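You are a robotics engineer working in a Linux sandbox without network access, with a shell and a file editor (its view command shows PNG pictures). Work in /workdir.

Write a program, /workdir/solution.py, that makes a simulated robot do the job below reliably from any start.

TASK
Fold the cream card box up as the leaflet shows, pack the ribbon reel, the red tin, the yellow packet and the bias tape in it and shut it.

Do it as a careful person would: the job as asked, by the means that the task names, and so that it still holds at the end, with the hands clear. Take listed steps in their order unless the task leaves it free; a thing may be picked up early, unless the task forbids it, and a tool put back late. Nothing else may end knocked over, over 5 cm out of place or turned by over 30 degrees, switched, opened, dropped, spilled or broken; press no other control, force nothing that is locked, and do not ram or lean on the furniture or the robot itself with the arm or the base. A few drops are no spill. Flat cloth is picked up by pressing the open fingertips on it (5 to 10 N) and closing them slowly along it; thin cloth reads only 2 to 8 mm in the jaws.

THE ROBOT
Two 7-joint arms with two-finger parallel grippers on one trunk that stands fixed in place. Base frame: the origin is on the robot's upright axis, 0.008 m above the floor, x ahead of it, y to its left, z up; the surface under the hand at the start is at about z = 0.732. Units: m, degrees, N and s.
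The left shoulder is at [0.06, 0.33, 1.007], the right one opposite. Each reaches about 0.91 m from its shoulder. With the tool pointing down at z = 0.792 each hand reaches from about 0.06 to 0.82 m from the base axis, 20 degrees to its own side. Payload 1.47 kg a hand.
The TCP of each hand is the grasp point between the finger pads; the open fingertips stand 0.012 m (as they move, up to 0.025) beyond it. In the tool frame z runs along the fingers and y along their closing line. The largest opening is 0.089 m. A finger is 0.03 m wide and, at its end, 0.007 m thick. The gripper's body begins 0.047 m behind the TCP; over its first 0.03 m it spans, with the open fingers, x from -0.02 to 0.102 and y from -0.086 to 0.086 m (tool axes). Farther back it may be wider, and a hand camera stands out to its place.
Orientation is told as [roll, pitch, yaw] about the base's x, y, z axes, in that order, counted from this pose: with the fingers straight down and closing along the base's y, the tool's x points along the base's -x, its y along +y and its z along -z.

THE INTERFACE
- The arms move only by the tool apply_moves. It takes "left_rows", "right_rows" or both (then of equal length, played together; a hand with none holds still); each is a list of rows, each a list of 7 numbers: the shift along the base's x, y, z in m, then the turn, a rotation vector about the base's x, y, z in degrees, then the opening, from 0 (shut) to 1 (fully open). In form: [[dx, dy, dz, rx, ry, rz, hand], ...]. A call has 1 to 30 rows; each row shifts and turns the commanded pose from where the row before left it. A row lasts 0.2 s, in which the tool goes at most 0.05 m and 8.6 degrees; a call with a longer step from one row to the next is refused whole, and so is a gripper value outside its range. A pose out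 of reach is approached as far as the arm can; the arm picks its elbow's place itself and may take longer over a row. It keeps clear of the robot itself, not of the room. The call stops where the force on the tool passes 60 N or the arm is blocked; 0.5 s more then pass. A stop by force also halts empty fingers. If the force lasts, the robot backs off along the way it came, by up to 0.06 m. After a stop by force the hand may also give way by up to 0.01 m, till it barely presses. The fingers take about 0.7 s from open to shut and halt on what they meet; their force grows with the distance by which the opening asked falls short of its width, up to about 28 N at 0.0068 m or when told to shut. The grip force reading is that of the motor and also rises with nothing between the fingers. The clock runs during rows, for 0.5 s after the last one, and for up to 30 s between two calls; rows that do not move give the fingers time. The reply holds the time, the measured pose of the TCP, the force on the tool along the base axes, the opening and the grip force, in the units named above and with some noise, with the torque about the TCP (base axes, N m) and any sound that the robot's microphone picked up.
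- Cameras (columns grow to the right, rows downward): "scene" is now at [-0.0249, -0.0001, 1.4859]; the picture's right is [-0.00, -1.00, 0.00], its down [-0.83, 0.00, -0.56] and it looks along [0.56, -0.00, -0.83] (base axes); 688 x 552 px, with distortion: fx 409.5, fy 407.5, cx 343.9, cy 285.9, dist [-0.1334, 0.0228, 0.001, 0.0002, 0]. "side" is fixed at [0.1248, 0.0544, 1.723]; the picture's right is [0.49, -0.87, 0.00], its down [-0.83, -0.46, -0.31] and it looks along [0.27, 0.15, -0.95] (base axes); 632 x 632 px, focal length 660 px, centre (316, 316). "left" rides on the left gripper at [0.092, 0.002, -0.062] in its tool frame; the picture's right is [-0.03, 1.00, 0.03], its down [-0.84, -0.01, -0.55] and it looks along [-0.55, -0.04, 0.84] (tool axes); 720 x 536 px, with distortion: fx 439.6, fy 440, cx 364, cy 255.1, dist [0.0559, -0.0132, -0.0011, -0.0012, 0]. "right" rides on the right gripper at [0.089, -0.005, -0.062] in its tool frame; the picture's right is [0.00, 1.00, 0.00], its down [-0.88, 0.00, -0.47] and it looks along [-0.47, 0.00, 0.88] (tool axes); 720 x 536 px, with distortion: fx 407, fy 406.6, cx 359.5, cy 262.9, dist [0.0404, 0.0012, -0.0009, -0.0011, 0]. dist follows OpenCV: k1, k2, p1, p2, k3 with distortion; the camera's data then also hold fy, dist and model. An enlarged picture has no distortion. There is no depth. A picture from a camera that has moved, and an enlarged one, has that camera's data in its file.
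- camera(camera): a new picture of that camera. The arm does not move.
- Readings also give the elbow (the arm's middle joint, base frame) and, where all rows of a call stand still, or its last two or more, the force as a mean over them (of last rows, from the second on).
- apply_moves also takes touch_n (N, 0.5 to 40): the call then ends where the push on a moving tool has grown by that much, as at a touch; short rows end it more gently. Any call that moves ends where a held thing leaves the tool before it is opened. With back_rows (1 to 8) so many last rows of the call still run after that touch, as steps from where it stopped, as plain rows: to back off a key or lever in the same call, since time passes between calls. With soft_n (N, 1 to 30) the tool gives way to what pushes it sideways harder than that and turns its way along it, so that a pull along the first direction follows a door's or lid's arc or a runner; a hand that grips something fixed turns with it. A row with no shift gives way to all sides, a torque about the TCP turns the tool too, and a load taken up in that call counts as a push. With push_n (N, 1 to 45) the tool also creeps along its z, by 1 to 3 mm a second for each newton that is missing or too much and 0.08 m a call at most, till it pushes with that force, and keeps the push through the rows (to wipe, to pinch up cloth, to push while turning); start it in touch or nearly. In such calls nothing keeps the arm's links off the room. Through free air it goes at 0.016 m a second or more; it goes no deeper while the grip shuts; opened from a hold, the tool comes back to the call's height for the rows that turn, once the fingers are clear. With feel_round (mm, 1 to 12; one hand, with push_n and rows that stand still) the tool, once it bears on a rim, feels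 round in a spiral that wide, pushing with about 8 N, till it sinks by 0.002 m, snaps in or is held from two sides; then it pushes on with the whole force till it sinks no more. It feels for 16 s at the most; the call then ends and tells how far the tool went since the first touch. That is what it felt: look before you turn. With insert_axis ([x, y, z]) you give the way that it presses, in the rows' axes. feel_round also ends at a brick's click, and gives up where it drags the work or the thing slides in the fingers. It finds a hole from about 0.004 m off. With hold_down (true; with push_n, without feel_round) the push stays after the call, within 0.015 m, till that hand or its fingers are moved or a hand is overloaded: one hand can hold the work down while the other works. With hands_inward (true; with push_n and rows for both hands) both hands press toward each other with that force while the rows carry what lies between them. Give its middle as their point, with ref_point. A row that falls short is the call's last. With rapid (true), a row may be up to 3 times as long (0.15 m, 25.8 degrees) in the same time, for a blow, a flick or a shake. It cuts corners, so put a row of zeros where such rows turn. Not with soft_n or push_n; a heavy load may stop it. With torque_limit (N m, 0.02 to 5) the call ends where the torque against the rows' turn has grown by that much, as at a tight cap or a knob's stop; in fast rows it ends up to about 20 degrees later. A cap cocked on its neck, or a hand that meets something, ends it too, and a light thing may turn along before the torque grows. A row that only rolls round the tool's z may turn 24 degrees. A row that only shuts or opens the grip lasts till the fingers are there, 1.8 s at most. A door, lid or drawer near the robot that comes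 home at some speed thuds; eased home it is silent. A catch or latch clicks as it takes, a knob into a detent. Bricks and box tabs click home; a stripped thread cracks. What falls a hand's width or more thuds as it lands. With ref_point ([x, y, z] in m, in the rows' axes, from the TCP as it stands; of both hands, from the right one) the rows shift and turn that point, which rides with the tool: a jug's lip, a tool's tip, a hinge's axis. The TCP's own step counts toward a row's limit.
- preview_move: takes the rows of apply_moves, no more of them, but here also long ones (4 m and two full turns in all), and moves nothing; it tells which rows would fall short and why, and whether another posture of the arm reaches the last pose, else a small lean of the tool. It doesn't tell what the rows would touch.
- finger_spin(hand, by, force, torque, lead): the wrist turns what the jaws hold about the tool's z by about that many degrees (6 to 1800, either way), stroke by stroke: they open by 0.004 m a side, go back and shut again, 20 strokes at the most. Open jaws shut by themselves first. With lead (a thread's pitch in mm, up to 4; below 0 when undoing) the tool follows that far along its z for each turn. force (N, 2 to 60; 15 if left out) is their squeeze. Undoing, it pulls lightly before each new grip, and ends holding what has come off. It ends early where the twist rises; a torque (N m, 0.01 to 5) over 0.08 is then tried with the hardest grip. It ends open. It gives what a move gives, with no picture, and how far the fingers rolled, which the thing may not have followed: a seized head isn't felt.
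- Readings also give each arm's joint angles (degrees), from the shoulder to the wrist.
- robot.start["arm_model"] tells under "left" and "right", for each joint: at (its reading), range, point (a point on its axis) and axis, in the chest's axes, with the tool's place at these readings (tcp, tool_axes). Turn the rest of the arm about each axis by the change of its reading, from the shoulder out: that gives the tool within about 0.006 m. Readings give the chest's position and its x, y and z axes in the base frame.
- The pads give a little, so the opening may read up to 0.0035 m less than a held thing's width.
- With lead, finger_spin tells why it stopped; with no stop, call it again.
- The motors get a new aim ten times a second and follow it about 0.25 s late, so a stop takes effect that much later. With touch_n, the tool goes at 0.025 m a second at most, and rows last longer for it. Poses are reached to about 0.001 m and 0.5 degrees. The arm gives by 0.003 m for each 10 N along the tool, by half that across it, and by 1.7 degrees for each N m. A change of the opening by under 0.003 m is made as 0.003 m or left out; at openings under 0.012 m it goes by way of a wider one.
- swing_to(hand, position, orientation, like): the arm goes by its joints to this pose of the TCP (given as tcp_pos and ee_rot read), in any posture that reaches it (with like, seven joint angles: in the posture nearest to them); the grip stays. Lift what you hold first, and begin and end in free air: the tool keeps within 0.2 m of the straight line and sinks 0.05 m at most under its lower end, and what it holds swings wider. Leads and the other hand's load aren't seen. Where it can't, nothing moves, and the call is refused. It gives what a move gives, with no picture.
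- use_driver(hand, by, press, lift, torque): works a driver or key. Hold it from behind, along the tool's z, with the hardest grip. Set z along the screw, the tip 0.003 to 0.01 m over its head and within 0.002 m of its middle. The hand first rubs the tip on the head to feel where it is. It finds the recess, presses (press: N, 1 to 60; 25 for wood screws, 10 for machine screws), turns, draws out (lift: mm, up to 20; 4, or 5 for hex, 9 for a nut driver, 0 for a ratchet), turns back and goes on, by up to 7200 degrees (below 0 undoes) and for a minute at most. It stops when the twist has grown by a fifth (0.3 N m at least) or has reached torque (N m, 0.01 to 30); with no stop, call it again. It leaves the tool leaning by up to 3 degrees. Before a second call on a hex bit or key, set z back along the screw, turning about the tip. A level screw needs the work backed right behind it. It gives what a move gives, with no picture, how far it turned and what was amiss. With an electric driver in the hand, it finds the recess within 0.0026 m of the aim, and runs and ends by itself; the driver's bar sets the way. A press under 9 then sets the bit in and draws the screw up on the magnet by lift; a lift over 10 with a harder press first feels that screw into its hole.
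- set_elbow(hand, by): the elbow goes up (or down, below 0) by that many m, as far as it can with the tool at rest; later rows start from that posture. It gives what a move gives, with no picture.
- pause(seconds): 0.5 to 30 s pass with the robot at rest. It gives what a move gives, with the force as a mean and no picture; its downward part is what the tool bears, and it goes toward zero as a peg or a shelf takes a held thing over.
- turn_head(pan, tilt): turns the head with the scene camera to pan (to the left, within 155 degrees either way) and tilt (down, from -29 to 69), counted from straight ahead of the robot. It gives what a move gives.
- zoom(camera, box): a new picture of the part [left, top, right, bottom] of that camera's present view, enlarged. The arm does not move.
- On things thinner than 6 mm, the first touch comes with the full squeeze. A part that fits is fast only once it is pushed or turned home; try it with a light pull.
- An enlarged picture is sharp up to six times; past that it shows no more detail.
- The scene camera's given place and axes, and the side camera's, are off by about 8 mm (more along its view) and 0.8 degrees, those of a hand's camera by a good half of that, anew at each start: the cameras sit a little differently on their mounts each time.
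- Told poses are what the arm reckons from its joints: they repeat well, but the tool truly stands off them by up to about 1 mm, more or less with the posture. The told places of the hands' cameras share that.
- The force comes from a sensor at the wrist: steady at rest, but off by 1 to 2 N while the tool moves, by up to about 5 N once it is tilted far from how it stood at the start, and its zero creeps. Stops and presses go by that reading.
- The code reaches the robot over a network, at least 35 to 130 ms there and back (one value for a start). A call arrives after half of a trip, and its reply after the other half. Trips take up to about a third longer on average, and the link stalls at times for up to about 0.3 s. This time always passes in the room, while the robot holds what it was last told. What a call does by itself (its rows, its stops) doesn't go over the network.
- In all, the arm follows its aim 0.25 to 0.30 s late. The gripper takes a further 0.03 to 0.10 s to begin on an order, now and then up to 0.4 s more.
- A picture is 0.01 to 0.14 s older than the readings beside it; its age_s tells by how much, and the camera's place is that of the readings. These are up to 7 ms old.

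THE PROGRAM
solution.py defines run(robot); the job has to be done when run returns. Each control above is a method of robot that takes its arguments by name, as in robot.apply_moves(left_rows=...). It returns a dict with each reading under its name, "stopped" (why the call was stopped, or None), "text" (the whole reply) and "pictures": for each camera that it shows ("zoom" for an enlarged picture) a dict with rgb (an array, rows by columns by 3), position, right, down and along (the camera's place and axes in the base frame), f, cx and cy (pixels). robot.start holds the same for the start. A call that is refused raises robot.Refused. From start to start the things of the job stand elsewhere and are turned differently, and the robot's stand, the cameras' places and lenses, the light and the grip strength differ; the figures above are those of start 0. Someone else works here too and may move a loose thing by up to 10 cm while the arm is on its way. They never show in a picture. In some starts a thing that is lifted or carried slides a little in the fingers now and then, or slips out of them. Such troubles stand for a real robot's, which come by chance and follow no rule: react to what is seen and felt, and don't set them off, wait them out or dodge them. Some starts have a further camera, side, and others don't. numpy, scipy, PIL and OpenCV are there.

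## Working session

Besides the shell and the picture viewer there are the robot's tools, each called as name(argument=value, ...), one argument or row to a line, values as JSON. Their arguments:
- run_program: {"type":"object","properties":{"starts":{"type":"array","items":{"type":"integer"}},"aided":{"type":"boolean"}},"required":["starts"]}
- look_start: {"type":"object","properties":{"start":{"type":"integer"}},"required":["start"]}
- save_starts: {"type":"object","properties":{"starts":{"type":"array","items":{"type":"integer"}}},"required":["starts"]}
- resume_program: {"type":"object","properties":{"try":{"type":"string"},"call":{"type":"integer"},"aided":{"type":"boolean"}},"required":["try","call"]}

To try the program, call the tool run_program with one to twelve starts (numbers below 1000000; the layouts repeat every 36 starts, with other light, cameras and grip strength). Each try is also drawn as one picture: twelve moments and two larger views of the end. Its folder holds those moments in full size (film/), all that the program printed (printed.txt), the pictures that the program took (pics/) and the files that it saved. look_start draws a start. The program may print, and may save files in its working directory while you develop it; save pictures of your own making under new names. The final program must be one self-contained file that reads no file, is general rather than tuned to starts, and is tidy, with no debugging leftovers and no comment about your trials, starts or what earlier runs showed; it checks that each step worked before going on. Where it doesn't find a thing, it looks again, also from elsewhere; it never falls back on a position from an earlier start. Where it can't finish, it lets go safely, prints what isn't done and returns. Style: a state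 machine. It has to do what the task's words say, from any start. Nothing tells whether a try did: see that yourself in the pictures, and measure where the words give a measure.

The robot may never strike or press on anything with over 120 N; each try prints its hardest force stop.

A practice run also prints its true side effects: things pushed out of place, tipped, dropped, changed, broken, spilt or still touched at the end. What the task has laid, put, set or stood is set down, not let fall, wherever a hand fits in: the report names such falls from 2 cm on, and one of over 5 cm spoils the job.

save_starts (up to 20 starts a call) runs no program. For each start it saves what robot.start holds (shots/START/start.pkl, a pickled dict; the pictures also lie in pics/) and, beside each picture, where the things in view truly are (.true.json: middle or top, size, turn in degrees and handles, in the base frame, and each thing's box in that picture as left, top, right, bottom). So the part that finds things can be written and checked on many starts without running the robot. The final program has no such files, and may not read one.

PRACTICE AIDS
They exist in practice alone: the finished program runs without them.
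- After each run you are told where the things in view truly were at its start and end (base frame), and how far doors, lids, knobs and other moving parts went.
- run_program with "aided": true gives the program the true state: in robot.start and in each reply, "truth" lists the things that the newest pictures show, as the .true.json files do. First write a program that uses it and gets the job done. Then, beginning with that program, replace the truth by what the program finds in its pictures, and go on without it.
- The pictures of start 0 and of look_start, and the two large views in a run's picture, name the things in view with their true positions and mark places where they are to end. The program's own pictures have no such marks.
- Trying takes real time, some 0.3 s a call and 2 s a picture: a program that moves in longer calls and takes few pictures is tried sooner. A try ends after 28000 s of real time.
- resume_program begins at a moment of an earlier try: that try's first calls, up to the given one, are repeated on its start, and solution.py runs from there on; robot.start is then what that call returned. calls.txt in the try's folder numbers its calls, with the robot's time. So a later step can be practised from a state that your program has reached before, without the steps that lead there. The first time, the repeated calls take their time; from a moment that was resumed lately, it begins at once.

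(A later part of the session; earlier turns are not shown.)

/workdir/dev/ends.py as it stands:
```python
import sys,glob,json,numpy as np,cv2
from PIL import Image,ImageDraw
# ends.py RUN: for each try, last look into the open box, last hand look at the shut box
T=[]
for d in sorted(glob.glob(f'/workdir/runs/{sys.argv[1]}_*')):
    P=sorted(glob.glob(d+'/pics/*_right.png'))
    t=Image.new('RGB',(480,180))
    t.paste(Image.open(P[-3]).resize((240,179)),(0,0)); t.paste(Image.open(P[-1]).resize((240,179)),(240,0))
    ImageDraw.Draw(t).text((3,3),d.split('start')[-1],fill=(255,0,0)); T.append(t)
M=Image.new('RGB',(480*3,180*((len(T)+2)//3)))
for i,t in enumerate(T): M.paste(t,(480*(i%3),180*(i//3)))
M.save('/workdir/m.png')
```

View /workdir/m.png

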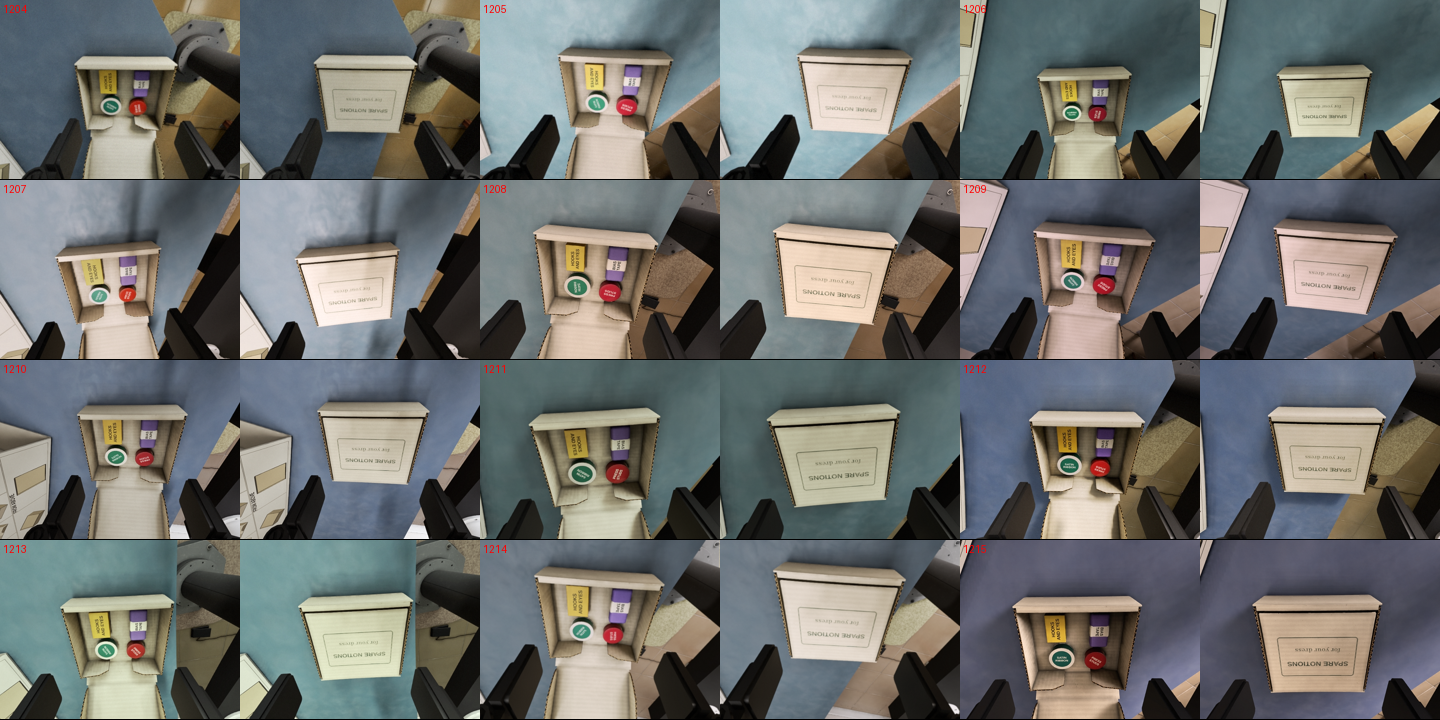

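```bash
cd /workdir && head -5 runs/195_start1205/calls.txt | cut -c1-300; sed -n 85,150p runs/195_start1205/calls.txt | cut -c1-120; sed -n 139,280p src/f_job.py; grep -n "def against" -A22 src/c_arms.py
```

```text
1 4.7 s swing_to
2 9.4 s swing_to
3 9.5 s camera
4 9.6 s zoom
5 10.0 s camera
85 165.7 s apply_moves
86 168.9 s apply_moves
87 169.8 s apply_moves
88 172.6 s apply_moves
89 175.2 s apply_moves
90 183.8 s pause
91 186.1 s apply_moves
92 187.5 s apply_moves
93 189.7 s apply_moves
94 190.5 s apply_moves
95 190.5 s camera
96 192.7 s apply_moves
97 194.2 s apply_moves
98 198.2 s apply_moves
99 202.0 s apply_moves
100 204.2 s apply_moves
101 207.8 s apply_moves
102 209.2 s apply_moves
103 211.0 s apply_moves
104 211.0 s camera
105 213.3 s apply_moves
106 214.9 s apply_moves
107 218.8 s apply_moves
108 222.6 s apply_moves
109 224.6 s apply_moves
110 225.7 s pause
111 227.2 s apply_moves
112 228.2 s apply_moves
113 231.4 s apply_moves
114 233.6 s apply_moves
115 234.7 s apply_moves
116 235.7 s apply_moves
117 239.5 s apply_moves
118 241.7 s apply_moves
119 243.4 s swing_to
120 246.6 s swing_to
121 246.7 s camera
122 246.8 s zoom
123 249.9 s apply_moves
124 250.0 s camera
125 254.8 s apply_moves
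126 256.5 s apply_moves
127 258.3 s apply_moves
128 260.1 s apply_moves
129 261.5 s apply_moves
130 261.5 s camera
131 263.6 s apply_moves
132 265.2 s apply_moves
133 269.2 s apply_moves
134 273.0 s apply_moves
135 279.9 s apply_moves
136 283.5 s apply_moves
137 284.8 s apply_moves
138 286.6 s apply_moves
139 286.7 s camera
140 289.0 s apply_moves
141 291.6 s apply_moves
142 293.2 s apply_moves
143 293.2 s camera
144 295.1 s apply_moves
145 296.9 s apply_moves
146 298.6 s apply_moves
147 300.2 s apply_moves
148 301.6 s apply_moves
149 301.6 s camera
150 303.9 s apply_moves
    def brace(self, hand, force):
        """Press on the seat, ready for the sideways push of the other hand."""
        self.check_seat(hand)
        self.arms.bear(hand, self.box.vector(force))

    def unload(self, hand):
        if hand in self.seats:
            self.arms.move(hand, [self.seats.pop(hand)], pace=5, settle=2)

    def pin(self, hand, v, lean, watch):
        """Hold the box with one hand while the other watches that it is where it should be."""
        self.bench.locate(OTHER[hand], watch)
        aimed_at = self.box.point((0, v, 0))
        self.hold(hand, v, lean, 18, CARD)
        self.brace(hand, 36 * UP)
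        self.bench.locate(OTHER[hand], watch)
        if span(self.box.point((0, v, 0)) - aimed_at) > 8:
            raise Setback("the box moved before it was held")

    def withdraw(self, hand, v):
        self.unload(hand)
        self.travel(hand, Tip(self.box, FACING[hand]).at((0, v, CLEAR_HEIGHT)))

    # ------------------------------------------------------------ folding

    def pry(self, hand, pad, hinge, outward, length, angle):
        """Push a pad on a flat panel's edge, toward its crease, and swing it up by friction.

        The crease then keeps the edge high enough for a finger to get under it.
        Where the pad slips off, it pushes harder.  A panel that yields to the push is up already.
        """
        def at(radius, height, push=0, support=0):
            return self.against(hand, pad.at(hinge + radius * outward + height * UP),
                                push * outward + support * UP)

        def swung(a):
            bend = min(a / 15, 1) * CREASE_TORQUE / length
            return at((length - 1) * cos(a), base + (length - 1) * sin(a),
                      extra + squeeze * cos(a) + bend * sin(a), squeeze * sin(a) - bend * cos(a))

        self.travel(hand, at(length + 6, 5))
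        for squeeze, load in ((15, 36), (18, 40), (21, 44)):
            self.arms.move(hand, [at(length + 6, 0, 0, 4), at(length + 2, 0, 1, 4)], pace=3)
            self.brace(OTHER[hand], load * UP - squeeze / 2 * outward)
            extra, table = 0, min(0, pad.where(self.arms.pose(hand))[2])
            for _ in range(2):
                self.arms.move(hand, [at(length - 1, table, squeeze + extra, 4)], pace=3, settle=2)
                extra += np.clip(squeeze - self.force(hand) @ outward, -5, 5)
            lifted = self.force(hand) @ outward < 7
            if not lifted:
                base = pad.where(self.arms.pose(hand))[2]
                self.arms.move(hand, [swung(a) for a in range(0, angle + 1, 4)])
                lifted = self.force(hand) @ outward > 2
            self.arms.move(hand, [at((length + 3) * cos(0.8 * angle), (length + 3) * sin(0.8 * angle)),
                                  at(length + 6, length * sin(0.4 * angle))])
            if lifted:
                return
        raise Setback("the pad slips off the card's edge")

    def fold_up(self, name, along, length, overfold=None):
        """Stand a panel up with the left hand.  An overfold (angle, force) makes it stay upright."""
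        panel = PANELS[name]
        outward = heading(panel.outward)
        facing = 0 if panel.outward == 90 else 90
        hinge = np.array([*panel.hinge, 0]) + along * heading(facing)
        pad = Tip(self.box, facing, OPEN, 3 * outward, OPEN / 2 * sin(facing - panel.outward))
        pitch = 15 * heading(facing) if overfold else UPRIGHT
        lever = length - 12

        def at(radius, height, pitched=0):
            return pad.at(hinge + radius * outward + height * UP, lean=pad.lean + pitched * pitch)

        def on_face(a, gap=0):
            return at(lever * cos(a) + 1.5 * sin(a), 1.5 + gap + lever * sin(a) - 1.5 * cos(a), 1)

        flat = name not in self.bench.folds
        if flat:
            self.pry(LEFT, pad, hinge, outward, length, 48)
        else:
            self.travel(LEFT, at(length + 6, 15))
        unloaded = self.force(LEFT)
        self.arms.move(LEFT, [at(length + 5, length * sin(18) - 12)]
                       + [at((length - 6) * cos(a), (length - 6) * sin(a) - 10) for a in (20, 30, 40)]
                       + [at(length * cos(a) - 3, length * sin(a) - 10.5, (a - 40) / 50)
                          for a in range(50, 91, 10)], settle=2)
        if flat and (self.force(LEFT) - unloaded) @ outward < 1.3:
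            raise Setback("the panel did not come up")
        self.bench.folds.setdefault(name, SPRUNG)
        if overfold:
            top, press = overfold
            self.arms.move(LEFT, [self.against(LEFT, on_face(a), np.interp(a, (133, top), (5, press * self.effort))
                                               * (sin(a) * outward - cos(a) * UP))
                                  for a in (100, 110, 120, 128, *np.linspace(134, top, 4))], settle=2)
            self.arms.call("pause", seconds=SET_TIME)
            self.arms.move(LEFT, [on_face(a, 2) for a in range(top, 59, -10)])
            self.brace(RIGHT, 36 * UP)
        else:
            self.arms.move(LEFT, [at(length, 35)])

    def fold_ear(self, hand, su, sv):
        """Sweep an ear round its corner and pinch it against its side, so that it stays in.

        That makes the side sag, so the outer finger stands it upright again.
        """
        tip = Tip(self.box, FACING[hand])

        def at(inward, beyond, opening, height=22):
            return tip.at((su * (86.5 - inward), sv * (78.2 + beyond), height), opening=opening)

        self.travel(hand, at(-52, 55, SHUT, 9))
        self.arms.move(hand, [at(44 * sin(a) - 14, 44 * cos(a) + 16, SHUT, 9 + 8 * sin(a))
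                              for a in range(0, 79, 13)], pace=10, settle=2)
        self.arms.move(hand, [at(20, 25, 20), at(10, 25, 40)] + [at(0, 25, 60)] * 3 + [at(0, -30, 60)],
                       pace=10, settle=2)
        self.arms.move(hand, [at(0, -30, opening) for opening in (45, 30, 20, 12)], settle=2)
        self.arms.move(hand, [at(0, -30, opening) for opening in (30, 45, 60, 80, 80)]
                       + [at(36, -30, 80, 40), at(40, -30, 80, 40)], pace=8, settle=2)
        self.arms.move(hand, [at(34, -30, 80, 42), at(34, -30, 80, 100)], pace=20)

    def survey(self):
        self.bench.survey()
        return State.PLACE_BLANK

    def place_blank(self):
        place = self.make_room(TRAY_STAGE, LID_STAGE)
        if place != self.box:
            self.withdraw(RIGHT, -200)
            self.bench.locate(LEFT, 130)
            self.carry_blank(place)
            self.bench.locate(LEFT, 130)
            self.check_place(place)
        return State.SIDES

    def sides(self):
        self.withdraw(RIGHT, -200)
        self.pin(RIGHT, -30, 29, watch=130)
        for su in (FAR, NEAR):
            if self.bench.folds.get(("side", su), 0) < 80:
                self.fold_up(("side", su), 16, 53.2, overfold=(146, 17))
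                self.bench.folds.update({("ear", su, sv): EAR_SPLAY for sv in (BACK, FRONT)})
                self.bench.check_fold(("side", su), 80, LEFT, 130)
        return State.BACK_EARS
126:    def against(self, hand, pose, force):
127-        """What to command so that the hand stands at the pose while that force acts on it."""
128-        return pose.shifted(-self.compliance(hand) @ force)
129-
130-    def bear(self, hand, force):
131-        """Correct the aim of a hand that presses on something, till it feels that force or slides."""
132-        start = self.pose(hand).position
133-        for _ in range(5):
134-            missing = force - self.force(hand)
135-            if np.linalg.norm(missing) < 2.5 or span(self.pose(hand).position - start) > 1.5:
136-                return
137-            goal = self.against(hand, self.aim[hand], at_most(missing, 20))
138-            offset = goal.position - self.pose(hand).position
139-            goal = goal.shifted(at_most(offset, MAX_OFFSET) - offset)
140-            if np.linalg.norm(goal.position - self.aim[hand].position) < 0.3:
141-                return
142-            self.move(hand, [goal], pace=5, settle=2)
143-
144-    def resync(self, hand):
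145-        self.aim[hand] = self.pose(hand)._replace(opening=self.aim[hand].opening)
146-
147-    def track(self, hand, path, pace, swivel):
148-        """One pose for each row; turns go the way round that the wrist allows."""
```

run_program(
  starts=[1216,1217,1218,1219,1220,1221,1222,1223,1224,1225,1226,1227],
)

```text
start 1216: the program ran to its end; ended at 789 s after 370 calls; force stops 0; side effects: none; picture: runs/196_start1216/film.png
truly, at the start (base frame, m): cream card box middle [0.602, 0.214, 0.739], turned -11.0 degrees; ribbon reel middle [0.366, -0.017, 0.748], turned -81.0 degrees; cream card box inside top [0.602, 0.216, 0.74], turned -11.0 degrees; red tin middle [0.468, -0.032, 0.746], turned -63.0 degrees; yellow packet middle [0.649, -0.203, 0.746], turned -12.0 degrees; bias tape middle [0.519, -0.153, 0.747], turned -174.0 degrees; cream card box left side middle [0.491, 0.236, 0.739], turned to -0.0 degrees (shut 90.0, open 0.0); cream card box left back ear middle [0.511, 0.341, 0.739], turned to 0.0 degrees (shut 90.0, open 0.0); cream card box left front ear middle [0.47, 0.13, 0.739], turned to -0.0 degrees (shut 90.0, open 0.0); cream card box back wall middle [0.622, 0.321, 0.739], turned to -0.0 degrees (shut 90.0, open 0.0); cream card box left lid wing middle [0.542, 0.445, 0.739], turned to 0.0 degrees (shut 90.0, open 0.0); cream card box front wall middle [0.581, 0.108, 0.739], turned to -0.0 degrees (shut 90.0, open 0.0); cream card box wall top middle [0.576, 0.079, 0.739], turned to -0.0 degrees (shut 90.0, open 0.0); cream card box lid middle [0.642, 0.422, 0.739], turned to 0.0 degrees (shut 90.0, open 0.0); cream card box inner wall middle [0.57, 0.05, 0.739], turned to -0.0 degrees (shut 90.0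, open 0.0); cream card box right side middle [0.713, 0.193, 0.739], turned to -0.0 degrees (shut 90.0, open 0.0)
truly, at the end (base frame, m): cream card box middle [0.485, 0.019, 0.739], turned 10.0 degrees; ribbon reel middle [0.509, 0.055, 0.751], turned -161.0 degrees; cream card box inside top [0.485, 0.021, 0.74], turned 10.0 degrees; red tin middle [0.444, 0.053, 0.749], turned -83.0 degrees; yellow packet middle [0.526, -0.005, 0.749], turned -81.0 degrees; bias tape middle [0.45, -0.014, 0.75], turned 99.0 degrees
truly, parts that move: cream card box left side turns from 90 (shut) to 0 (open) degrees: -0 at the start, -0 to 146.8 on the way, 89.4 at the end; cream card box left back ear turns from 90 (shut) to 0 (open) degrees: 0 at the start, -27.9 to 172 on the way, 89.4 at the end; cream card box left front ear turns from 90 (shut) to 0 (open) degrees: -0 at the start, -27.9 to 171.9 on the way, 89.6 at the end; cream card box back wall turns from 90 (shut) to 0 (open) degrees: -0 at the start, -0.1 to 90.5 on the way, 87.2 at the end; cream card box left lid wing turns from 90 (shut) to 0 (open) degrees: 0 at the start, 0 to 154.8 on the way, 91.7 at the end; cream card box front wall turns from 90 (shut) to 0 (open) degrees: -0 at the start, -0 to 90.6 on the way, 89.5 at the end; cream card box wall top turns from 90 (shut) to 0 (open) degrees: -0 at the start, -0 to 89.3 on the way, 87.3 at the end; cream card box lid turns from 90 (shut) to 0 (open) degrees: 0 at the start, -0.1 to 93.2 on the way, 93.2 at the end
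The box is folded, packed and shut.

start 1217: the program ran to its end; ended at 821 s after 415 calls; force stops 0; side effects: none; picture: runs/196_start1217/film.png
truly, at the start (base frame, m): cream card box middle [0.409, 0.264, 0.746], turned -11.0 degrees; ribbon reel middle [0.372, -0.101, 0.754], turned -133.0 degrees; cream card box inside top [0.409, 0.266, 0.748], turned -11.0 degrees; red tin middle [0.337, 0.011, 0.753], turned -45.0 degrees; yellow packet middle [0.539, -0.013, 0.753], turned 15.0 degrees; bias tape middle [0.529, -0.127, 0.754], turned -68.0 degrees; cream card box back wall middle [0.429, 0.37, 0.746], turned to -0.0 degrees (shut 90.0, open 0.0); cream card box right side middle [0.52, 0.243, 0.746], turned to -0.0 degrees (shut 90.0, open 0.0); cream card box right back ear middle [0.54, 0.349, 0.746], turned to 0.0 degrees (shut 90.0, open 0.0); cream card box left side middle [0.298, 0.285, 0.746], turned to -0.0 degrees (shut 90.0, open 0.0); cream card box front wall middle [0.389, 0.157, 0.746], turned to -0.0 degrees (shut 90.0, open 0.0); cream card box left back ear middle [0.318, 0.39, 0.746], turned to 0.0 degrees (shut 90.0, open 0.0); cream card box right front ear middle [0.5, 0.137, 0.746], turned to -0.0 degrees (shut 90.0, open 0.0); cream card box lid middle [0.448, 0.471, 0.746], turned to 0.0 degrees (shut 90.0, open 0.0); cream card box wall top middle [0.383, 0.128, 0.746], turned to -0.0 degrees (shut 90.0, open 0.0); cream card box right lid wing middle [0.549, 0.456, 0.746], turned to 0.0 degrees (shut 90.0, open 0.0)
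truly, at the end (base frame, m): cream card box middle [0.469, 0.042, 0.746], turned 15.0 degrees; ribbon reel middle [0.491, 0.082, 0.757], turned -133.0 degrees; cream card box inside top [0.469, 0.044, 0.748], turned 15.0 degrees; red tin middle [0.424, 0.072, 0.756], turned -75.0 degrees; yellow packet middle [0.514, 0.023, 0.756], turned -74.0 degrees; bias tape middle [0.438, 0.007, 0.757], turned -75.0 degrees
truly, parts that move: cream card box back wall turns from 90 (shut) to 0 (open) degrees: -0 at the start, -0.1 to 90.5 on the way, 87.6 at the end; cream card box right side turns from 90 (shut) to 0 (open) degrees: -0 at the start, -0 to 151.4 on the way, 90.8 at the end; cream card box right back ear turns from 90 (shut) to 0 (open) degrees: 0 at the start, -46.5 to 172 on the way, 89.5 at the end; cream card box left side turns from 90 (shut) to 0 (open) degrees: -0 at the start, -0 to 149.3 on the way, 90.1 at the end; cream card box front wall turns from 90 (shut) to 0 (open) degrees: -0 at the start, -0 to 90.7 on the way, 89.6 at the end; cream card box left back ear turns from 90 (shut) to 0 (open) degrees: 0 at the start, -38.5 to 172 on the way, 89.5 at the end; cream card box right front ear turns from 90 (shut) to 0 (open) degrees: -0 at the start, -46.6 to 172 on the way, 89.6 at the end; cream card box lid turns from 90 (shut) to 0 (open) degrees: 0 at the start, 0 to 93.1 on the way, 93.1 at the end
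Setback in packing the items: the fingers met something beside the yellow packet.
The box is folded, packed and shut.

start 1218: the program ran to its end; ended at 780 s after 375 calls; force stops 0; side effects: none; picture: runs/196_start1218/film.png
truly, at the start (base frame, m): cream card box middle [0.515, 0.163, 0.738], turned 31.0 degrees; ribbon reel middle [0.65, -0.173, 0.746], turned 179.0 degrees; cream card box inside top [0.514, 0.164, 0.739], turned 31.0 degrees; red tin middle [0.511, -0.152, 0.745], turned 54.0 degrees; yellow packet middle [0.583, -0.066, 0.745], turned -35.0 degrees; bias tape middle [0.725, -0.116, 0.745], turned -21.0 degrees; cream card box left side middle [0.419, 0.103, 0.738], turned to -0.0 degrees (shut 90.0, open 0.0); cream card box left back ear middle [0.363, 0.195, 0.738], turned to 0.0 degrees (shut 90.0, open 0.0); cream card box back wall middle [0.459, 0.255, 0.738], turned to -0.0 degrees (shut 90.0, open 0.0); cream card box left front ear middle [0.475, 0.012, 0.738], turned to -0.0 degrees (shut 90.0, open 0.0); cream card box front wall middle [0.572, 0.07, 0.738], turned to -0.0 degrees (shut 90.0, open 0.0); cream card box wall top middle [0.587, 0.045, 0.738], turned to -0.0 degrees (shut 90.0, open 0.0); cream card box right side middle [0.612, 0.222, 0.738], turned to -0.0 degrees (shut 90.0, open 0.0); cream card box left lid wing middle [0.316, 0.292, 0.738], turned to 0.0 degrees (shut 90.0, open 0.0); cream card box lid middle [0.405, 0.343, 0.738], turned to 0.0 degrees (shut 90.0, open 0.0); cream card box right back ear middle [0.555, 0.313, 0.738], turned to 0.0 degrees (shut 90.0, open 0.0)
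truly, at the end (base frame, m): cream card box middle [0.449, 0.044, 0.738], turned 10.0 degrees; ribbon reel middle [0.477, 0.08, 0.749], turned 174.0 degrees; cream card box inside top [0.449, 0.046, 0.739], turned 10.0 degrees; red tin middle [0.41, 0.076, 0.748], turned 51.0 degrees; yellow packet middle [0.492, 0.021, 0.748], turned -80.0 degrees; bias tape middle [0.418, 0.012, 0.748], turned -80.0 degrees
truly, parts that move: cream card box left side turns from 90 (shut) to 0 (open) degrees: -0 at the start, -0 to 152.1 on the way, 91.1 at the end; cream card box left back ear turns from 90 (shut) to 0 (open) degrees: 0 at the start, -49.3 to 172 on the way, 89.5 at the end; cream card box back wall turns from 90 (shut) to 0 (open) degrees: -0 at the start, -0.1 to 90.5 on the way, 87.5 at the end; cream card box left front ear turns from 90 (shut) to 0 (open) degrees: -0 at the start, -49.3 to 171.2 on the way, 89.6 at the end; cream card box front wall turns from 90 (shut) to 0 (open) degrees: -0 at the start, -0 to 90.7 on the way, 89.5 at the end; cream card box wall top turns from 90 (shut) to 0 (open) degrees: -0 at the start, -0.2 to 85.2 on the way, 82 at the end; cream card box right side turns from 90 (shut) to 0 (open) degrees: -0 at the start, -0 to 148.2 on the way, 90.4 at the end; cream card box left lid wing turns from 90 (shut) to 0 (open) degrees: 0 at the start, 0 to 157.6 on the way, 92.9 at the end
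The box is folded, packed and shut.

start 1219: the program ran to its end; ended at 722 s after 328 calls; force stops 0; side effects: none; picture: runs/196_start1219/film.png
truly, at the start (base frame, m): cream card box middle [0.474, 0.109, 0.739], turned 11.0 degrees; ribbon reel middle [0.457, -0.121, 0.748], turned 83.0 degrees; cream card box inside top [0.474, 0.111, 0.741], turned 11.0 degrees; red tin middle [0.577, -0.229, 0.747], turned -110.0 degrees; yellow packet middle [0.48, -0.236, 0.747], turned -163.0 degrees; bias tape middle [0.345, -0.244, 0.747], turned -7.0 degrees; cream card box back wall middle [0.453, 0.215, 0.739], turned to -0.0 degrees (shut 90.0, open 0.0); cream card box left side middle [0.363, 0.087, 0.739], turned to -0.0 degrees (shut 90.0, open 0.0); cream card box left back ear middle [0.342, 0.192, 0.739], turned to 0.0 degrees (shut 90.0, open 0.0); cream card box right side middle [0.585, 0.132, 0.739], turned to -0.0 degrees (shut 90.0, open 0.0); cream card box front wall middle [0.496, 0.003, 0.739], turned to -0.0 degrees (shut 90.0, open 0.0); cream card box right back ear middle [0.564, 0.237, 0.739], turned to 0.0 degrees (shut 90.0, open 0.0); cream card box left front ear middle [0.385, -0.018, 0.739], turned to -0.0 degrees (shut 90.0, open 0.0); cream card box wall top middle [0.501, -0.026, 0.739], turned to -0.0 degrees (shut 90.0, open 0.0); cream card box lid middle [0.432, 0.316, 0.739], turned to -0.0 degrees (shut 90.0, open 0.0); cream card box left lid wing middle [0.331, 0.299, 0.739], turned to 0.0 degrees (shut 90.0, open 0.0)
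truly, at the end (base frame, m): cream card box middle [0.441, 0.045, 0.739], turned 6.0 degrees; ribbon reel middle [0.469, 0.08, 0.751], turned 59.0 degrees; cream card box inside top [0.441, 0.047, 0.741], turned 6.0 degrees; red tin middle [0.402, 0.081, 0.75], turned -119.0 degrees; yellow packet middle [0.479, 0.019, 0.75], turned 96.0 degrees; bias tape middle [0.405, 0.015, 0.75], turned -84.0 degrees; cream card box left back ear middle [0.377, 0.117, 0.765], turned to 89.5 degrees (shut 90.0, open 0.0)
truly, parts that move: cream card box back wall turns from 90 (shut) to 0 (open) degrees: -0 at the start, -0.1 to 90.5 on the way, 87.1 at the end; cream card box left side turns from 90 (shut) to 0 (open) degrees: -0 at the start, -0 to 153.5 on the way, 90.6 at the end; cream card box left back ear turns from 90 (shut) to 0 (open) degrees: 0 at the start, -54.3 to 172 on the way, 89.5 at the end; cream card box right side turns from 90 (shut) to 0 (open) degrees: -0 at the start, -0 to 150 on the way, 90.5 at the end; cream card box front wall turns from 90 (shut) to 0 (open) degrees: -0 at the start, -0 to 90.7 on the way, 89.5 at the end; cream card box right back ear turns from 90 (shut) to 0 (open) degrees: 0 at the start, -40.8 to 171.1 on the way, 89.5 at the end; cream card box left front ear turns from 90 (shut) to 0 (open) degrees: -0 at the start, -54.3 to 171.8 on the way, 89.6 at the end; cream card box wall top turns from 90 (shut) to 0 (open) degrees: -0 at the start, -0.3 to 87 on the way, 84.6 at the end
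The box is folded, packed and shut.

start 1220: the program ran to its end; ended at 788 s after 380 calls; force stops 0; side effects: none; picture: runs/196_start1220/film.png
truly, at the start (base frame, m): cream card box middle [0.481, 0.097, 0.741], turned 9.0 degrees; ribbon reel middle [0.625, -0.047, 0.749], turned -126.0 degrees; cream card box inside top [0.48, 0.099, 0.742], turned 9.0 degrees; red tin middle [0.541, -0.151, 0.748], turned 27.0 degrees; yellow packet middle [0.776, -0.068, 0.748], turned 22.0 degrees; bias tape middle [0.633, -0.142, 0.749], turned -101.0 degrees; cream card box back wall middle [0.464, 0.204, 0.741], turned to -0.0 degrees (shut 90.0, open 0.0); cream card box left back ear middle [0.353, 0.187, 0.741], turned to 0.0 degrees (shut 90.0, open 0.0); cream card box left side middle [0.369, 0.08, 0.741], turned to -0.0 degrees (shut 90.0, open 0.0); cream card box lid middle [0.449, 0.306, 0.741], turned to 0.0 degrees (shut 90.0, open 0.0); cream card box right back ear middle [0.576, 0.221, 0.741], turned to 0.0 degrees (shut 90.0, open 0.0); cream card box left lid wing middle [0.347, 0.294, 0.741], turned to 0.0 degrees (shut 90.0, open 0.0); cream card box right side middle [0.593, 0.114, 0.741], turned to -0.0 degrees (shut 90.0, open 0.0); cream card box front wall middle [0.497, -0.01, 0.741], turned to -0.0 degrees (shut 90.0, open 0.0); cream card box left front ear middle [0.385, -0.026, 0.741], turned to -0.0 degrees (shut 90.0, open 0.0); cream card box right lid wing middle [0.55, 0.325, 0.741], turned to 0.0 degrees (shut 90.0, open 0.0)
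truly, at the end (base frame, m): cream card box middle [0.475, 0.03, 0.741], turned 9.0 degrees; ribbon reel middle [0.502, 0.064, 0.752], turned -132.0 degrees; cream card box inside top [0.475, 0.032, 0.742], turned 9.0 degrees; red tin middle [0.436, 0.062, 0.751], turned 21.0 degrees; yellow packet middle [0.52, 0.004, 0.751], turned -81.0 degrees; bias tape middle [0.442, -0.003, 0.752], turned -81.0 degrees
truly, parts that move: cream card box back wall turns from 90 (shut) to 0 (open) degrees: -0 at the start, -0.1 to 90.5 on the way, 87.2 at the end; cream card box left back ear turns from 90 (shut) to 0 (open) degrees: 0 at the start, -41 to 171.5 on the way, 89.4 at the end; cream card box left side turns from 90 (shut) to 0 (open) degrees: -0 at the start, -0 to 149.9 on the way, 89.4 at the end; cream card box lid turns from 90 (shut) to 0 (open) degrees: 0 at the start, 0 to 92.9 on the way, 92.9 at the end; cream card box right back ear turns from 90 (shut) to 0 (open) degrees: 0 at the start, -39 to 171.9 on the way, 89.4 at the end; cream card box left lid wing turns from 90 (shut) to 0 (open) degrees: 0 at the start, -0.1 to 155 on the way, 91.8 at the end; cream card box right side turns from 90 (shut) to 0 (open) degrees: -0 at the start, -0 to 149.6 on the way, 89.4 at the end; cream card box front wall turns from 90 (shut) to 0 (open) degrees: -0 at the start, -0 to 90.7 on the way, 89.5 at the end
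The box is folded, packed and shut.

start 1221: the program ran to its end; ended at 874 s after 410 calls; force stops 0; side effects: none; picture: runs/196_start1221/film.png
truly, at the start (base frame, m): cream card box middle [0.653, 0.178, 0.734], turned -24.0 degrees; ribbon reel middle [0.5, 0.004, 0.742], turned 54.0 degrees; cream card box inside top [0.654, 0.18, 0.735], turned -24.0 degrees; red tin middle [0.431, 0.065, 0.741], turned 66.0 degrees; yellow packet middle [0.413, -0.068, 0.74], turned -68.0 degrees; bias tape middle [0.624, -0.162, 0.741], turned 37.0 degrees; cream card box inner wall middle [0.586, 0.025, 0.734], turned to -0.0 degrees (shut 90.0, open 0.0); cream card box wall top middle [0.598, 0.052, 0.734], turned to -0.0 degrees (shut 90.0, open 0.0); cream card box left front ear middle [0.506, 0.125, 0.734], turned to -0.0 degrees (shut 90.0, open 0.0); cream card box front wall middle [0.61, 0.079, 0.734], turned to -0.0 degrees (shut 90.0, open 0.0); cream card box left side middle [0.55, 0.224, 0.734], turned to -0.0 degrees (shut 90.0, open 0.0); cream card box right front ear middle [0.713, 0.034, 0.734], turned to -0.0 degrees (shut 90.0, open 0.0); cream card box left back ear middle [0.593, 0.322, 0.734], turned to 0.0 degrees (shut 90.0, open 0.0); cream card box back wall middle [0.697, 0.277, 0.734], turned to -0.0 degrees (shut 90.0, open 0.0); cream card box left lid wing middle [0.646, 0.416, 0.734], turned to 0.0 degrees (shut 90.0, open 0.0)
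truly, at the end (base frame, m): cream card box middle [0.492, -0.039, 0.734], turned -5.0 degrees; ribbon reel middle [0.526, -0.01, 0.745], turned 34.0 degrees; cream card box inside top [0.493, -0.037, 0.735], turned -5.0 degrees; red tin middle [0.46, 0.002, 0.744], turned 6.0 degrees; yellow packet middle [0.526, -0.074, 0.743], turned -95.0 degrees; bias tape middle [0.451, -0.064, 0.744], turned -95.0 degrees
truly, parts that move: cream card box inner wall turns from 90 (shut) to 0 (open) degrees: -0 at the start, -0 to 130 on the way, 99.3 at the end; cream card box wall top turns from 90 (shut) to 0 (open) degrees: -0 at the start, -0 to 82.9 on the way, 79.8 at the end; cream card box left front ear turns from 90 (shut) to 0 (open) degrees: -0 at the start, -37.8 to 172 on the way, 89.6 at the end; cream card box front wall turns from 90 (shut) to 0 (open) degrees: -0 at the start, -0 to 90.8 on the way, 89.6 at the end; cream card box left side turns from 90 (shut) to 0 (open) degrees: -0 at the start, -0 to 149.1 on the way, 90 at the end; cream card box right front ear turns from 90 (shut) to 0 (open) degrees: -0 at the start, -30.3 to 172 on the way, 89.6 at the end; cream card box left back ear turns from 90 (shut) to 0 (open) degrees: 0 at the start, -37.7 to 172 on the way, 89.4 at the end; cream card box back wall turns from 90 (shut) to 0 (open) degrees: -0 at the start, -0.1 to 90.5 on the way, 87 at the end
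Setback in folding up the sides: the panel did not come up.
The box is folded, packed and shut.

start 1222: the program ran to its end; ended at 671 s after 317 calls; force stops 0; side effects: none; picture: runs/196_start1222/film.png
truly, at the start (base frame, m): cream card box middle [0.413, 0.151, 0.733], turned 13.0 degrees; ribbon reel middle [0.53, -0.082, 0.742], turned -133.0 degrees; cream card box inside top [0.413, 0.153, 0.734], turned 13.0 degrees; red tin middle [0.357, -0.206, 0.74], turned -50.0 degrees; yellow packet middle [0.478, -0.18, 0.74], turned -26.0 degrees; bias tape middle [0.282, -0.149, 0.741], turned 116.0 degrees; cream card box right side middle [0.523, 0.176, 0.733], turned to -0.0 degrees (shut 90.0, open 0.0); cream card box back wall middle [0.389, 0.257, 0.733], turned to -0.0 degrees (shut 90.0, open 0.0); cream card box front wall middle [0.437, 0.046, 0.733], turned to -0.0 degrees (shut 90.0, open 0.0); cream card box left side middle [0.303, 0.126, 0.733], turned to -0.0 degrees (shut 90.0, open 0.0); cream card box right back ear middle [0.5, 0.281, 0.733], turned to 0.0 degrees (shut 90.0, open 0.0); cream card box right front ear middle [0.547, 0.071, 0.733], turned to -0.0 degrees (shut 90.0, open 0.0); cream card box wall top middle [0.443, 0.016, 0.733], turned to -0.0 degrees (shut 90.0, open 0.0); cream card box inner wall middle [0.45, -0.012, 0.733], turned to -0.0 degrees (shut 90.0, open 0.0); cream card box left back ear middle [0.279, 0.231, 0.733], turned to 0.0 degrees (shut 90.0, open 0.0); cream card box left front ear middle [0.326, 0.021, 0.733], turned to -0.0 degrees (shut 90.0, open 0.0)
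truly, at the end (base frame, m): cream card box middle [0.47, 0.049, 0.733], turned 15.0 degrees; ribbon reel middle [0.487, 0.087, 0.745], turned -147.0 degrees; cream card box inside top [0.469, 0.051, 0.734], turned 15.0 degrees; red tin middle [0.422, 0.077, 0.743], turned -49.0 degrees; yellow packet middle [0.512, 0.026, 0.743], turned -75.0 degrees; bias tape middle [0.436, 0.011, 0.744], turned 105.0 degrees
truly, parts that move: cream card box right side turns from 90 (shut) to 0 (open) degrees: -0 at the start, -0 to 150.8 on the way, 89.3 at the end; cream card box back wall turns from 90 (shut) to 0 (open) degrees: -0 at the start, -0.1 to 90.5 on the way, 87.1 at the end; cream card box front wall turns from 90 (shut) to 0 (open) degrees: -0 at the start, -0 to 90.6 on the way, 89.5 at the end; cream card box left side turns from 90 (shut) to 0 (open) degrees: -0 at the start, -0 to 146.7 on the way, 89.4 at the end; cream card box right back ear turns from 90 (shut) to 0 (open) degrees: 0 at the start, -43.8 to 172 on the way, 89.4 at the end; cream card box right front ear turns from 90 (shut) to 0 (open) degrees: -0 at the start, -43.9 to 171.2 on the way, 89.6 at the end; cream card box wall top turns from 90 (shut) to 0 (open) degrees: -0 at the start, -0 to 88 on the way, 85.6 at the end; cream card box inner wall turns from 90 (shut) to 0 (open) degrees: -0 at the start, -0 to 120.3 on the way, 93.6 at the end
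The box is folded, packed and shut.

start 1223: the program ran to its end; ended at 795 s after 368 calls; force stops 0; side effects: none; picture: runs/196_start1223/film.png
truly, at the start (base frame, m): cream card box middle [0.605, 0.188, 0.75], turned -12.0 degrees; ribbon reel middle [0.367, -0.092, 0.758], turned -85.0 degrees; cream card box inside top [0.605, 0.19, 0.751], turned -12.0 degrees; red tin middle [0.554, -0.087, 0.757], turned 169.0 degrees; yellow packet middle [0.549, -0.228, 0.757], turned 15.0 degrees; bias tape middle [0.388, 0.013, 0.757], turned -119.0 degrees; cream card box left side middle [0.494, 0.211, 0.75], turned to -0.0 degrees (shut 90.0, open 0.0); cream card box left front ear middle [0.473, 0.106, 0.75], turned to -0.0 degrees (shut 90.0, open 0.0); cream card box inner wall middle [0.571, 0.024, 0.75], turned to -0.0 degrees (shut 90.0, open 0.0); cream card box wall top middle [0.577, 0.053, 0.75], turned to -0.0 degrees (shut 90.0, open 0.0); cream card box left back ear middle [0.515, 0.316, 0.75], turned to 0.0 degrees (shut 90.0, open 0.0); cream card box front wall middle [0.583, 0.082, 0.75], turned to -0.0 degrees (shut 90.0, open 0.0); cream card box back wall middle [0.626, 0.294, 0.75], turned to -0.0 degrees (shut 90.0, open 0.0); cream card box right front ear middle [0.694, 0.06, 0.75], turned to -0.0 degrees (shut 90.0, open 0.0); cream card box left lid wing middle [0.547, 0.419, 0.75], turned to 0.0 degrees (shut 90.0, open 0.0); cream card box right side middle [0.716, 0.166, 0.75], turned to -0.0 degrees (shut 90.0, open 0.0)
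truly, at the end (base frame, m): cream card box middle [0.502, -0.015, 0.75], turned 5.0 degrees; ribbon reel middle [0.533, 0.019, 0.761], turned -154.0 degrees; cream card box inside top [0.501, -0.014, 0.751], turned 5.0 degrees; red tin middle [0.464, 0.02, 0.76], turned 160.0 degrees; yellow packet middle [0.542, -0.042, 0.76], turned -85.0 degrees; bias tape middle [0.465, -0.044, 0.76], turned -85.0 degrees
truly, parts that move: cream card box left side turns from 90 (shut) to 0 (open) degrees: -0 at the start, -0 to 146.8 on the way, 89.4 at the end; cream card box left front ear turns from 90 (shut) to 0 (open) degrees: -0 at the start, -27.9 to 172 on the way, 89.6 at the end; cream card box inner wall turns from 90 (shut) to 0 (open) degrees: -0 at the start, -0 to 125.8 on the way, 96.6 at the end; cream card box wall top turns from 90 (shut) to 0 (open) degrees: -0 at the start, -0 to 85.5 on the way, 82.5 at the end; cream card box left back ear turns from 90 (shut) to 0 (open) degrees: 0 at the start, -27.9 to 172 on the way, 89.4 at the end; cream card box front wall turns from 90 (shut) to 0 (open) degrees: -0 at the start, -0 to 90.6 on the way, 89.5 at the end; cream card box back wall turns from 90 (shut) to 0 (open) degrees: -0 at the start, -0.1 to 90.5 on the way, 87.1 at the end; cream card box right front ear turns from 90 (shut) to 0 (open) degrees: -0 at the start, -32.5 to 172 on the way, 89.6 at the end
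The box is folded, packed and shut.

start 1224: the program ran to its end; ended at 760 s after 360 calls; force stops 0; side effects: none; picture: runs/196_start1224/film.png
truly, at the start (base frame, m): cream card box middle [0.425, 0.212, 0.734], turned 13.0 degrees; ribbon reel middle [0.315, 0.028, 0.741], turned 18.0 degrees; cream card box inside top [0.425, 0.214, 0.735], turned 13.0 degrees; red tin middle [0.535, -0.102, 0.741], turned 76.0 degrees; yellow packet middle [0.322, -0.1, 0.741], turned 95.0 degrees; bias tape middle [0.414, -0.05, 0.741], turned 48.0 degrees; cream card box front wall middle [0.449, 0.107, 0.734], turned to -0.0 degrees (shut 90.0, open 0.0); cream card box left side middle [0.315, 0.187, 0.734], turned to -0.0 degrees (shut 90.0, open 0.0); cream card box back wall middle [0.401, 0.318, 0.734], turned to -0.0 degrees (shut 90.0, open 0.0); cream card box right side middle [0.536, 0.237, 0.734], turned to -0.0 degrees (shut 90.0, open 0.0); cream card box wall top middle [0.456, 0.077, 0.734], turned to -0.0 degrees (shut 90.0, open 0.0); cream card box left front ear middle [0.339, 0.082, 0.734], turned to -0.0 degrees (shut 90.0, open 0.0); cream card box inner wall middle [0.462, 0.049, 0.734], turned to -0.0 degrees (shut 90.0, open 0.0); cream card box left back ear middle [0.291, 0.292, 0.734], turned to 0.0 degrees (shut 90.0, open 0.0); cream card box right front ear middle [0.559, 0.132, 0.734], turned to -0.0 degrees (shut 90.0, open 0.0); cream card box right back ear middle [0.512, 0.342, 0.734], turned to 0.0 degrees (shut 90.0, open 0.0)
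truly, at the end (base frame, m): cream card box middle [0.439, 0.04, 0.734], turned 5.0 degrees; ribbon reel middle [0.468, 0.075, 0.744], turned -37.0 degrees; cream card box inside top [0.439, 0.042, 0.735], turned 5.0 degrees; red tin middle [0.402, 0.077, 0.744], turned 51.0 degrees; yellow packet middle [0.479, 0.012, 0.744], turned 95.0 degrees; bias tape middle [0.404, 0.011, 0.744], turned 95.0 degrees
truly, parts that move: cream card box front wall turns from 90 (shut) to 0 (open) degrees: -0 at the start, -0 to 90.6 on the way, 89.5 at the end; cream card box left side turns from 90 (shut) to 0 (open) degrees: -0 at the start, -0 to 148.9 on the way, 90.1 at the end; cream card box back wall turns from 90 (shut) to 0 (open) degrees: -0 at the start, -0.1 to 90.5 on the way, 87.1 at the end; cream card box right side turns from 90 (shut) to 0 (open) degrees: -0 at the start, -0 to 149.2 on the way, 90.1 at the end; cream card box wall top turns from 90 (shut) to 0 (open) degrees: -0 at the start, -0 to 83.3 on the way, 80.6 at the end; cream card box left front ear turns from 90 (shut) to 0 (open) degrees: -0 at the start, -36.8 to 172 on the way, 89.6 at the end; cream card box inner wall turns from 90 (shut) to 0 (open) degrees: -0 at the start, -0 to 132 on the way, 98.5 at the end; cream card box left back ear turns from 90 (shut) to 0 (open) degrees: 0 at the start, -36.8 to 172 on the way, 89.5 at the end
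The box is folded, packed and shut.

start 1225: the program ran to its end; ended at 804 s after 398 calls; force stops 0; side effects: none; picture: runs/196_start1225/film.png
truly, at the start (base frame, m): cream card box middle [0.367, 0.105, 0.736], turned -10.0 degrees; ribbon reel middle [0.571, 0.061, 0.744], turned 15.0 degrees; cream card box inside top [0.367, 0.107, 0.737], turned -10.0 degrees; red tin middle [0.493, -0.163, 0.743], turned 102.0 degrees; yellow packet middle [0.285, -0.112, 0.742], turned -165.0 degrees; bias tape middle [0.363, -0.152, 0.743], turned -47.0 degrees; cream card box right back ear middle [0.497, 0.192, 0.736], turned to 0.0 degrees (shut 90.0, open 0.0); cream card box back wall middle [0.385, 0.212, 0.736], turned to -0.0 degrees (shut 90.0, open 0.0); cream card box right side middle [0.479, 0.086, 0.736], turned to -0.0 degrees (shut 90.0, open 0.0); cream card box right lid wing middle [0.504, 0.299, 0.736], turned to 0.0 degrees (shut 90.0, open 0.0); cream card box inner wall middle [0.339, -0.06, 0.736], turned to -0.0 degrees (shut 90.0, open 0.0); cream card box lid middle [0.403, 0.313, 0.736], turned to 0.0 degrees (shut 90.0, open 0.0); cream card box right front ear middle [0.46, -0.02, 0.736], turned to -0.0 degrees (shut 90.0, open 0.0); cream card box wall top middle [0.344, -0.031, 0.736], turned to -0.0 degrees (shut 90.0, open 0.0); cream card box front wall middle [0.349, -0.002, 0.736], turned to -0.0 degrees (shut 90.0, open 0.0); cream card box left back ear middle [0.274, 0.23, 0.736], turned to 0.0 degrees (shut 90.0, open 0.0)
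truly, at the end (base frame, m): cream card box middle [0.445, 0.031, 0.736], turned 5.0 degrees; ribbon reel middle [0.474, 0.067, 0.747], turned -70.0 degrees; cream card box inside top [0.445, 0.033, 0.737], turned 5.0 degrees; red tin middle [0.407, 0.07, 0.746], turned 92.0 degrees; yellow packet middle [0.483, 0.003, 0.745], turned -85.0 degrees; bias tape middle [0.408, 0.003, 0.746], turned -86.0 degrees
truly, parts that move: cream card box right back ear turns from 90 (shut) to 0 (open) degrees: 0 at the start, -46.2 to 172 on the way, 91.2 at the end; cream card box back wall turns from 90 (shut) to 0 (open) degrees: -0 at the start, -0.1 to 90.5 on the way, 87.3 at the end; cream card box right side turns from 90 (shut) to 0 (open) degrees: -0 at the start, -0 to 151.3 on the way, 90.1 at the end; cream card box right lid wing turns from 90 (shut) to 0 (open) degrees: 0 at the start, 0 to 151.1 on the way, 89.7 at the end; cream card box inner wall turns from 90 (shut) to 0 (open) degrees: -0 at the start, -0 to 128 on the way, 93.2 at the end; cream card box lid turns from 90 (shut) to 0 (open) degrees: 0 at the start, 0 to 93.3 on the way, 93.3 at the end; cream card box right front ear turns from 90 (shut) to 0 (open) degrees: -0 at the start, -46.2 to 172 on the way, 89.6 at the end; cream card box wall top turns from 90 (shut) to 0 (open) degrees: -0 at the start, -0 to 88 on the way, 86 at the end
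Setback in folding in the back ears: the left hand could not get there.
The box is folded, packed and shut.

start 1226: the program ran to its end; ended at 699 s after 327 calls; force stops 0; side effects: none; picture: runs/196_start1226/film.png
truly, at the start (base frame, m): cream card box middle [0.477, 0.15, 0.741], turned -21.0 degrees; ribbon reel middle [0.411, -0.101, 0.75], turned -56.0 degrees; cream card box inside top [0.478, 0.152, 0.743], turned -21.0 degrees; red tin middle [0.637, -0.136, 0.749], turned -115.0 degrees; yellow packet middle [0.664, -0.063, 0.748], turned -173.0 degrees; bias tape middle [0.553, -0.077, 0.749], turned -84.0 degrees; cream card box inner wall middle [0.418, -0.007, 0.741], turned to -0.0 degrees (shut 90.0, open 0.0); cream card box left side middle [0.371, 0.19, 0.741], turned to -0.0 degrees (shut 90.0, open 0.0); cream card box wall top middle [0.428, 0.021, 0.741], turned to -0.0 degrees (shut 90.0, open 0.0); cream card box left back ear middle [0.409, 0.291, 0.741], turned to 0.0 degrees (shut 90.0, open 0.0); cream card box back wall middle [0.515, 0.251, 0.741], turned to -0.0 degrees (shut 90.0, open 0.0); cream card box left front ear middle [0.333, 0.09, 0.741], turned to -0.0 degrees (shut 90.0, open 0.0); cream card box front wall middle [0.439, 0.049, 0.741], turned to -0.0 degrees (shut 90.0, open 0.0); cream card box right front ear middle [0.545, 0.009, 0.741], turned to -0.0 degrees (shut 90.0, open 0.0); cream card box right side middle [0.583, 0.11, 0.741], turned to -0.0 degrees (shut 90.0, open 0.0); cream card box right back ear middle [0.621, 0.211, 0.741], turned to 0.0 degrees (shut 90.0, open 0.0)
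truly, at the end (base frame, m): cream card box middle [0.416, 0.05, 0.741], turned 0.0 degrees; ribbon reel middle [0.447, 0.081, 0.753], turned -86.0 degrees; cream card box inside top [0.416, 0.052, 0.743], turned 0.0 degrees; red tin middle [0.381, 0.088, 0.752], turned -130.0 degrees; yellow packet middle [0.451, 0.018, 0.751], turned 90.0 degrees; bias tape middle [0.376, 0.023, 0.752], turned -90.0 degrees; cream card box left back ear middle [0.358, 0.128, 0.768], turned to 89.5 degrees (shut 90.0, open 0.0); cream card box back wall middle [0.416, 0.133, 0.768], turned to 87.7 degrees (shut 90.0, open 0.0)
truly, parts that move: cream card box inner wall turns from 90 (shut) to 0 (open) degrees: -0 at the start, -0 to 126.6 on the way, 95.4 at the end; cream card box left side turns from 90 (shut) to 0 (open) degrees: -0 at the start, -0 to 147.6 on the way, 89.5 at the end; cream card box wall top turns from 90 (shut) to 0 (open) degrees: -0 at the start, -0 to 86.9 on the way, 83.7 at the end; cream card box left back ear turns from 90 (shut) to 0 (open) degrees: 0 at the start, -31.3 to 170.4 on the way, 89.5 at the end; cream card box back wall turns from 90 (shut) to 0 (open) degrees: -0 at the start, -0.1 to 90.5 on the way, 87.7 at the end; cream card box left front ear turns from 90 (shut) to 0 (open) degrees: -0 at the start, -31.3 to 172 on the way, 89.6 at the end; cream card box front wall turns from 90 (shut) to 0 (open) degrees: -0 at the start, -0 to 90.6 on the way, 89.5 at the end; cream card box right front ear turns from 90 (shut) to 0 (open) degrees: -0 at the start, -36.4 to 171.9 on the way, 89.6 at the end
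The box is folded, packed and shut.

start 1227: the program ran to its end; ended at 731 s after 358 calls; force stops 0; side effects: none; picture: runs/196_start1227/film.png
truly, at the start (base frame, m): cream card box middle [0.369, 0.229, 0.733], turned -16.0 degrees; ribbon reel middle [0.29, -0.122, 0.741], turned 103.0 degrees; cream card box inside top [0.37, 0.23, 0.734], turned -16.0 degrees; red tin middle [0.473, -0.182, 0.74], turned -79.0 degrees; yellow packet middle [0.356, -0.061, 0.74], turned 173.0 degrees; bias tape middle [0.263, -0.006, 0.74], turned 80.0 degrees; cream card box back wall middle [0.4, 0.332, 0.733], turned to -0.0 degrees (shut 90.0, open 0.0); cream card box right back ear middle [0.508, 0.3, 0.733], turned to 0.0 degrees (shut 90.0, open 0.0); cream card box right side middle [0.478, 0.196, 0.733], turned to -0.0 degrees (shut 90.0, open 0.0); cream card box lid middle [0.429, 0.431, 0.733], turned to 0.0 degrees (shut 90.0, open 0.0); cream card box right lid wing middle [0.528, 0.405, 0.733], turned to 0.0 degrees (shut 90.0, open 0.0); cream card box left back ear middle [0.291, 0.364, 0.733], turned to 0.0 degrees (shut 90.0, open 0.0); cream card box left side middle [0.261, 0.261, 0.733], turned to -0.0 degrees (shut 90.0, open 0.0); cream card box front wall middle [0.338, 0.125, 0.733], turned to -0.0 degrees (shut 90.0, open 0.0); cream card box right front ear middle [0.447, 0.093, 0.733], turned to -0.0 degrees (shut 90.0, open 0.0); cream card box left lid wing middle [0.332, 0.463, 0.733], turned to 0.0 degrees (shut 90.0, open 0.0)
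truly, at the end (base frame, m): cream card box middle [0.479, 0.034, 0.733], turned 15.0 degrees; ribbon reel middle [0.503, 0.071, 0.744], turned 70.0 degrees; cream card box inside top [0.479, 0.035, 0.734], turned 15.0 degrees; red tin middle [0.436, 0.061, 0.743], turned -80.0 degrees; yellow packet middle [0.524, 0.014, 0.743], turned 106.0 degrees; bias tape middle [0.45, -0.004, 0.743], turned 106.0 degrees
truly, parts that move: cream card box back wall turns from 90 (shut) to 0 (open) degrees: -0 at the start, -0.1 to 90.5 on the way, 87.2 at the end; cream card box right back ear turns from 90 (shut) to 0 (open) degrees: 0 at the start, -41.9 to 172 on the way, 89.5 at the end; cream card box right side turns from 90 (shut) to 0 (open) degrees: -0 at the start, -0 to 150.3 on the way, 90.3 at the end; cream card box lid turns from 90 (shut) to 0 (open) degrees: 0 at the start, 0 to 93.2 on the way, 93.2 at the end; cream card box right lid wing turns from 90 (shut) to 0 (open) degrees: 0 at the start, 0 to 157.3 on the way, 92.8 at the end; cream card box left back ear turns from 90 (shut) to 0 (open) degrees: 0 at the start, -47.5 to 172 on the way, 89.5 at the end; cream card box left side turns from 90 (shut) to 0 (open) degrees: -0 at the start, -0 to 151.6 on the way, 90.9 at the end; cream card box front wall turns from 90 (shut) to 0 (open) degrees: -0 at the start, -0 to 90.7 on the way, 89.6 at the end
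The box is folded, packed and shut.
```

```bash
cd /workdir; cmp solution.py bak/final_v11.py && echo same; python3 dev/ends.py 196; grep -H Setback runs/19[56]_*/printed.txt | cut -c1-200
```

```text
same
runs/195_start1205/printed.txt:Setback in folding in the back ears: the move was stopped: stopped in row 4 (right hand): the force on the tool passed its limit at 60 N (the readings are from after the
runs/195_start1208/printed.txt:Setback in laying the blank within reach: the yellow packet is not in the fingers.
runs/196_start1217/printed.txt:Setback in packing the items: the fingers met something beside the yellow packet.
runs/196_start1221/printed.txt:Setback in folding up the sides: the panel did not come up.
runs/196_start1225/printed.txt:Setback in folding in the back ears: the left hand could not get there.
```

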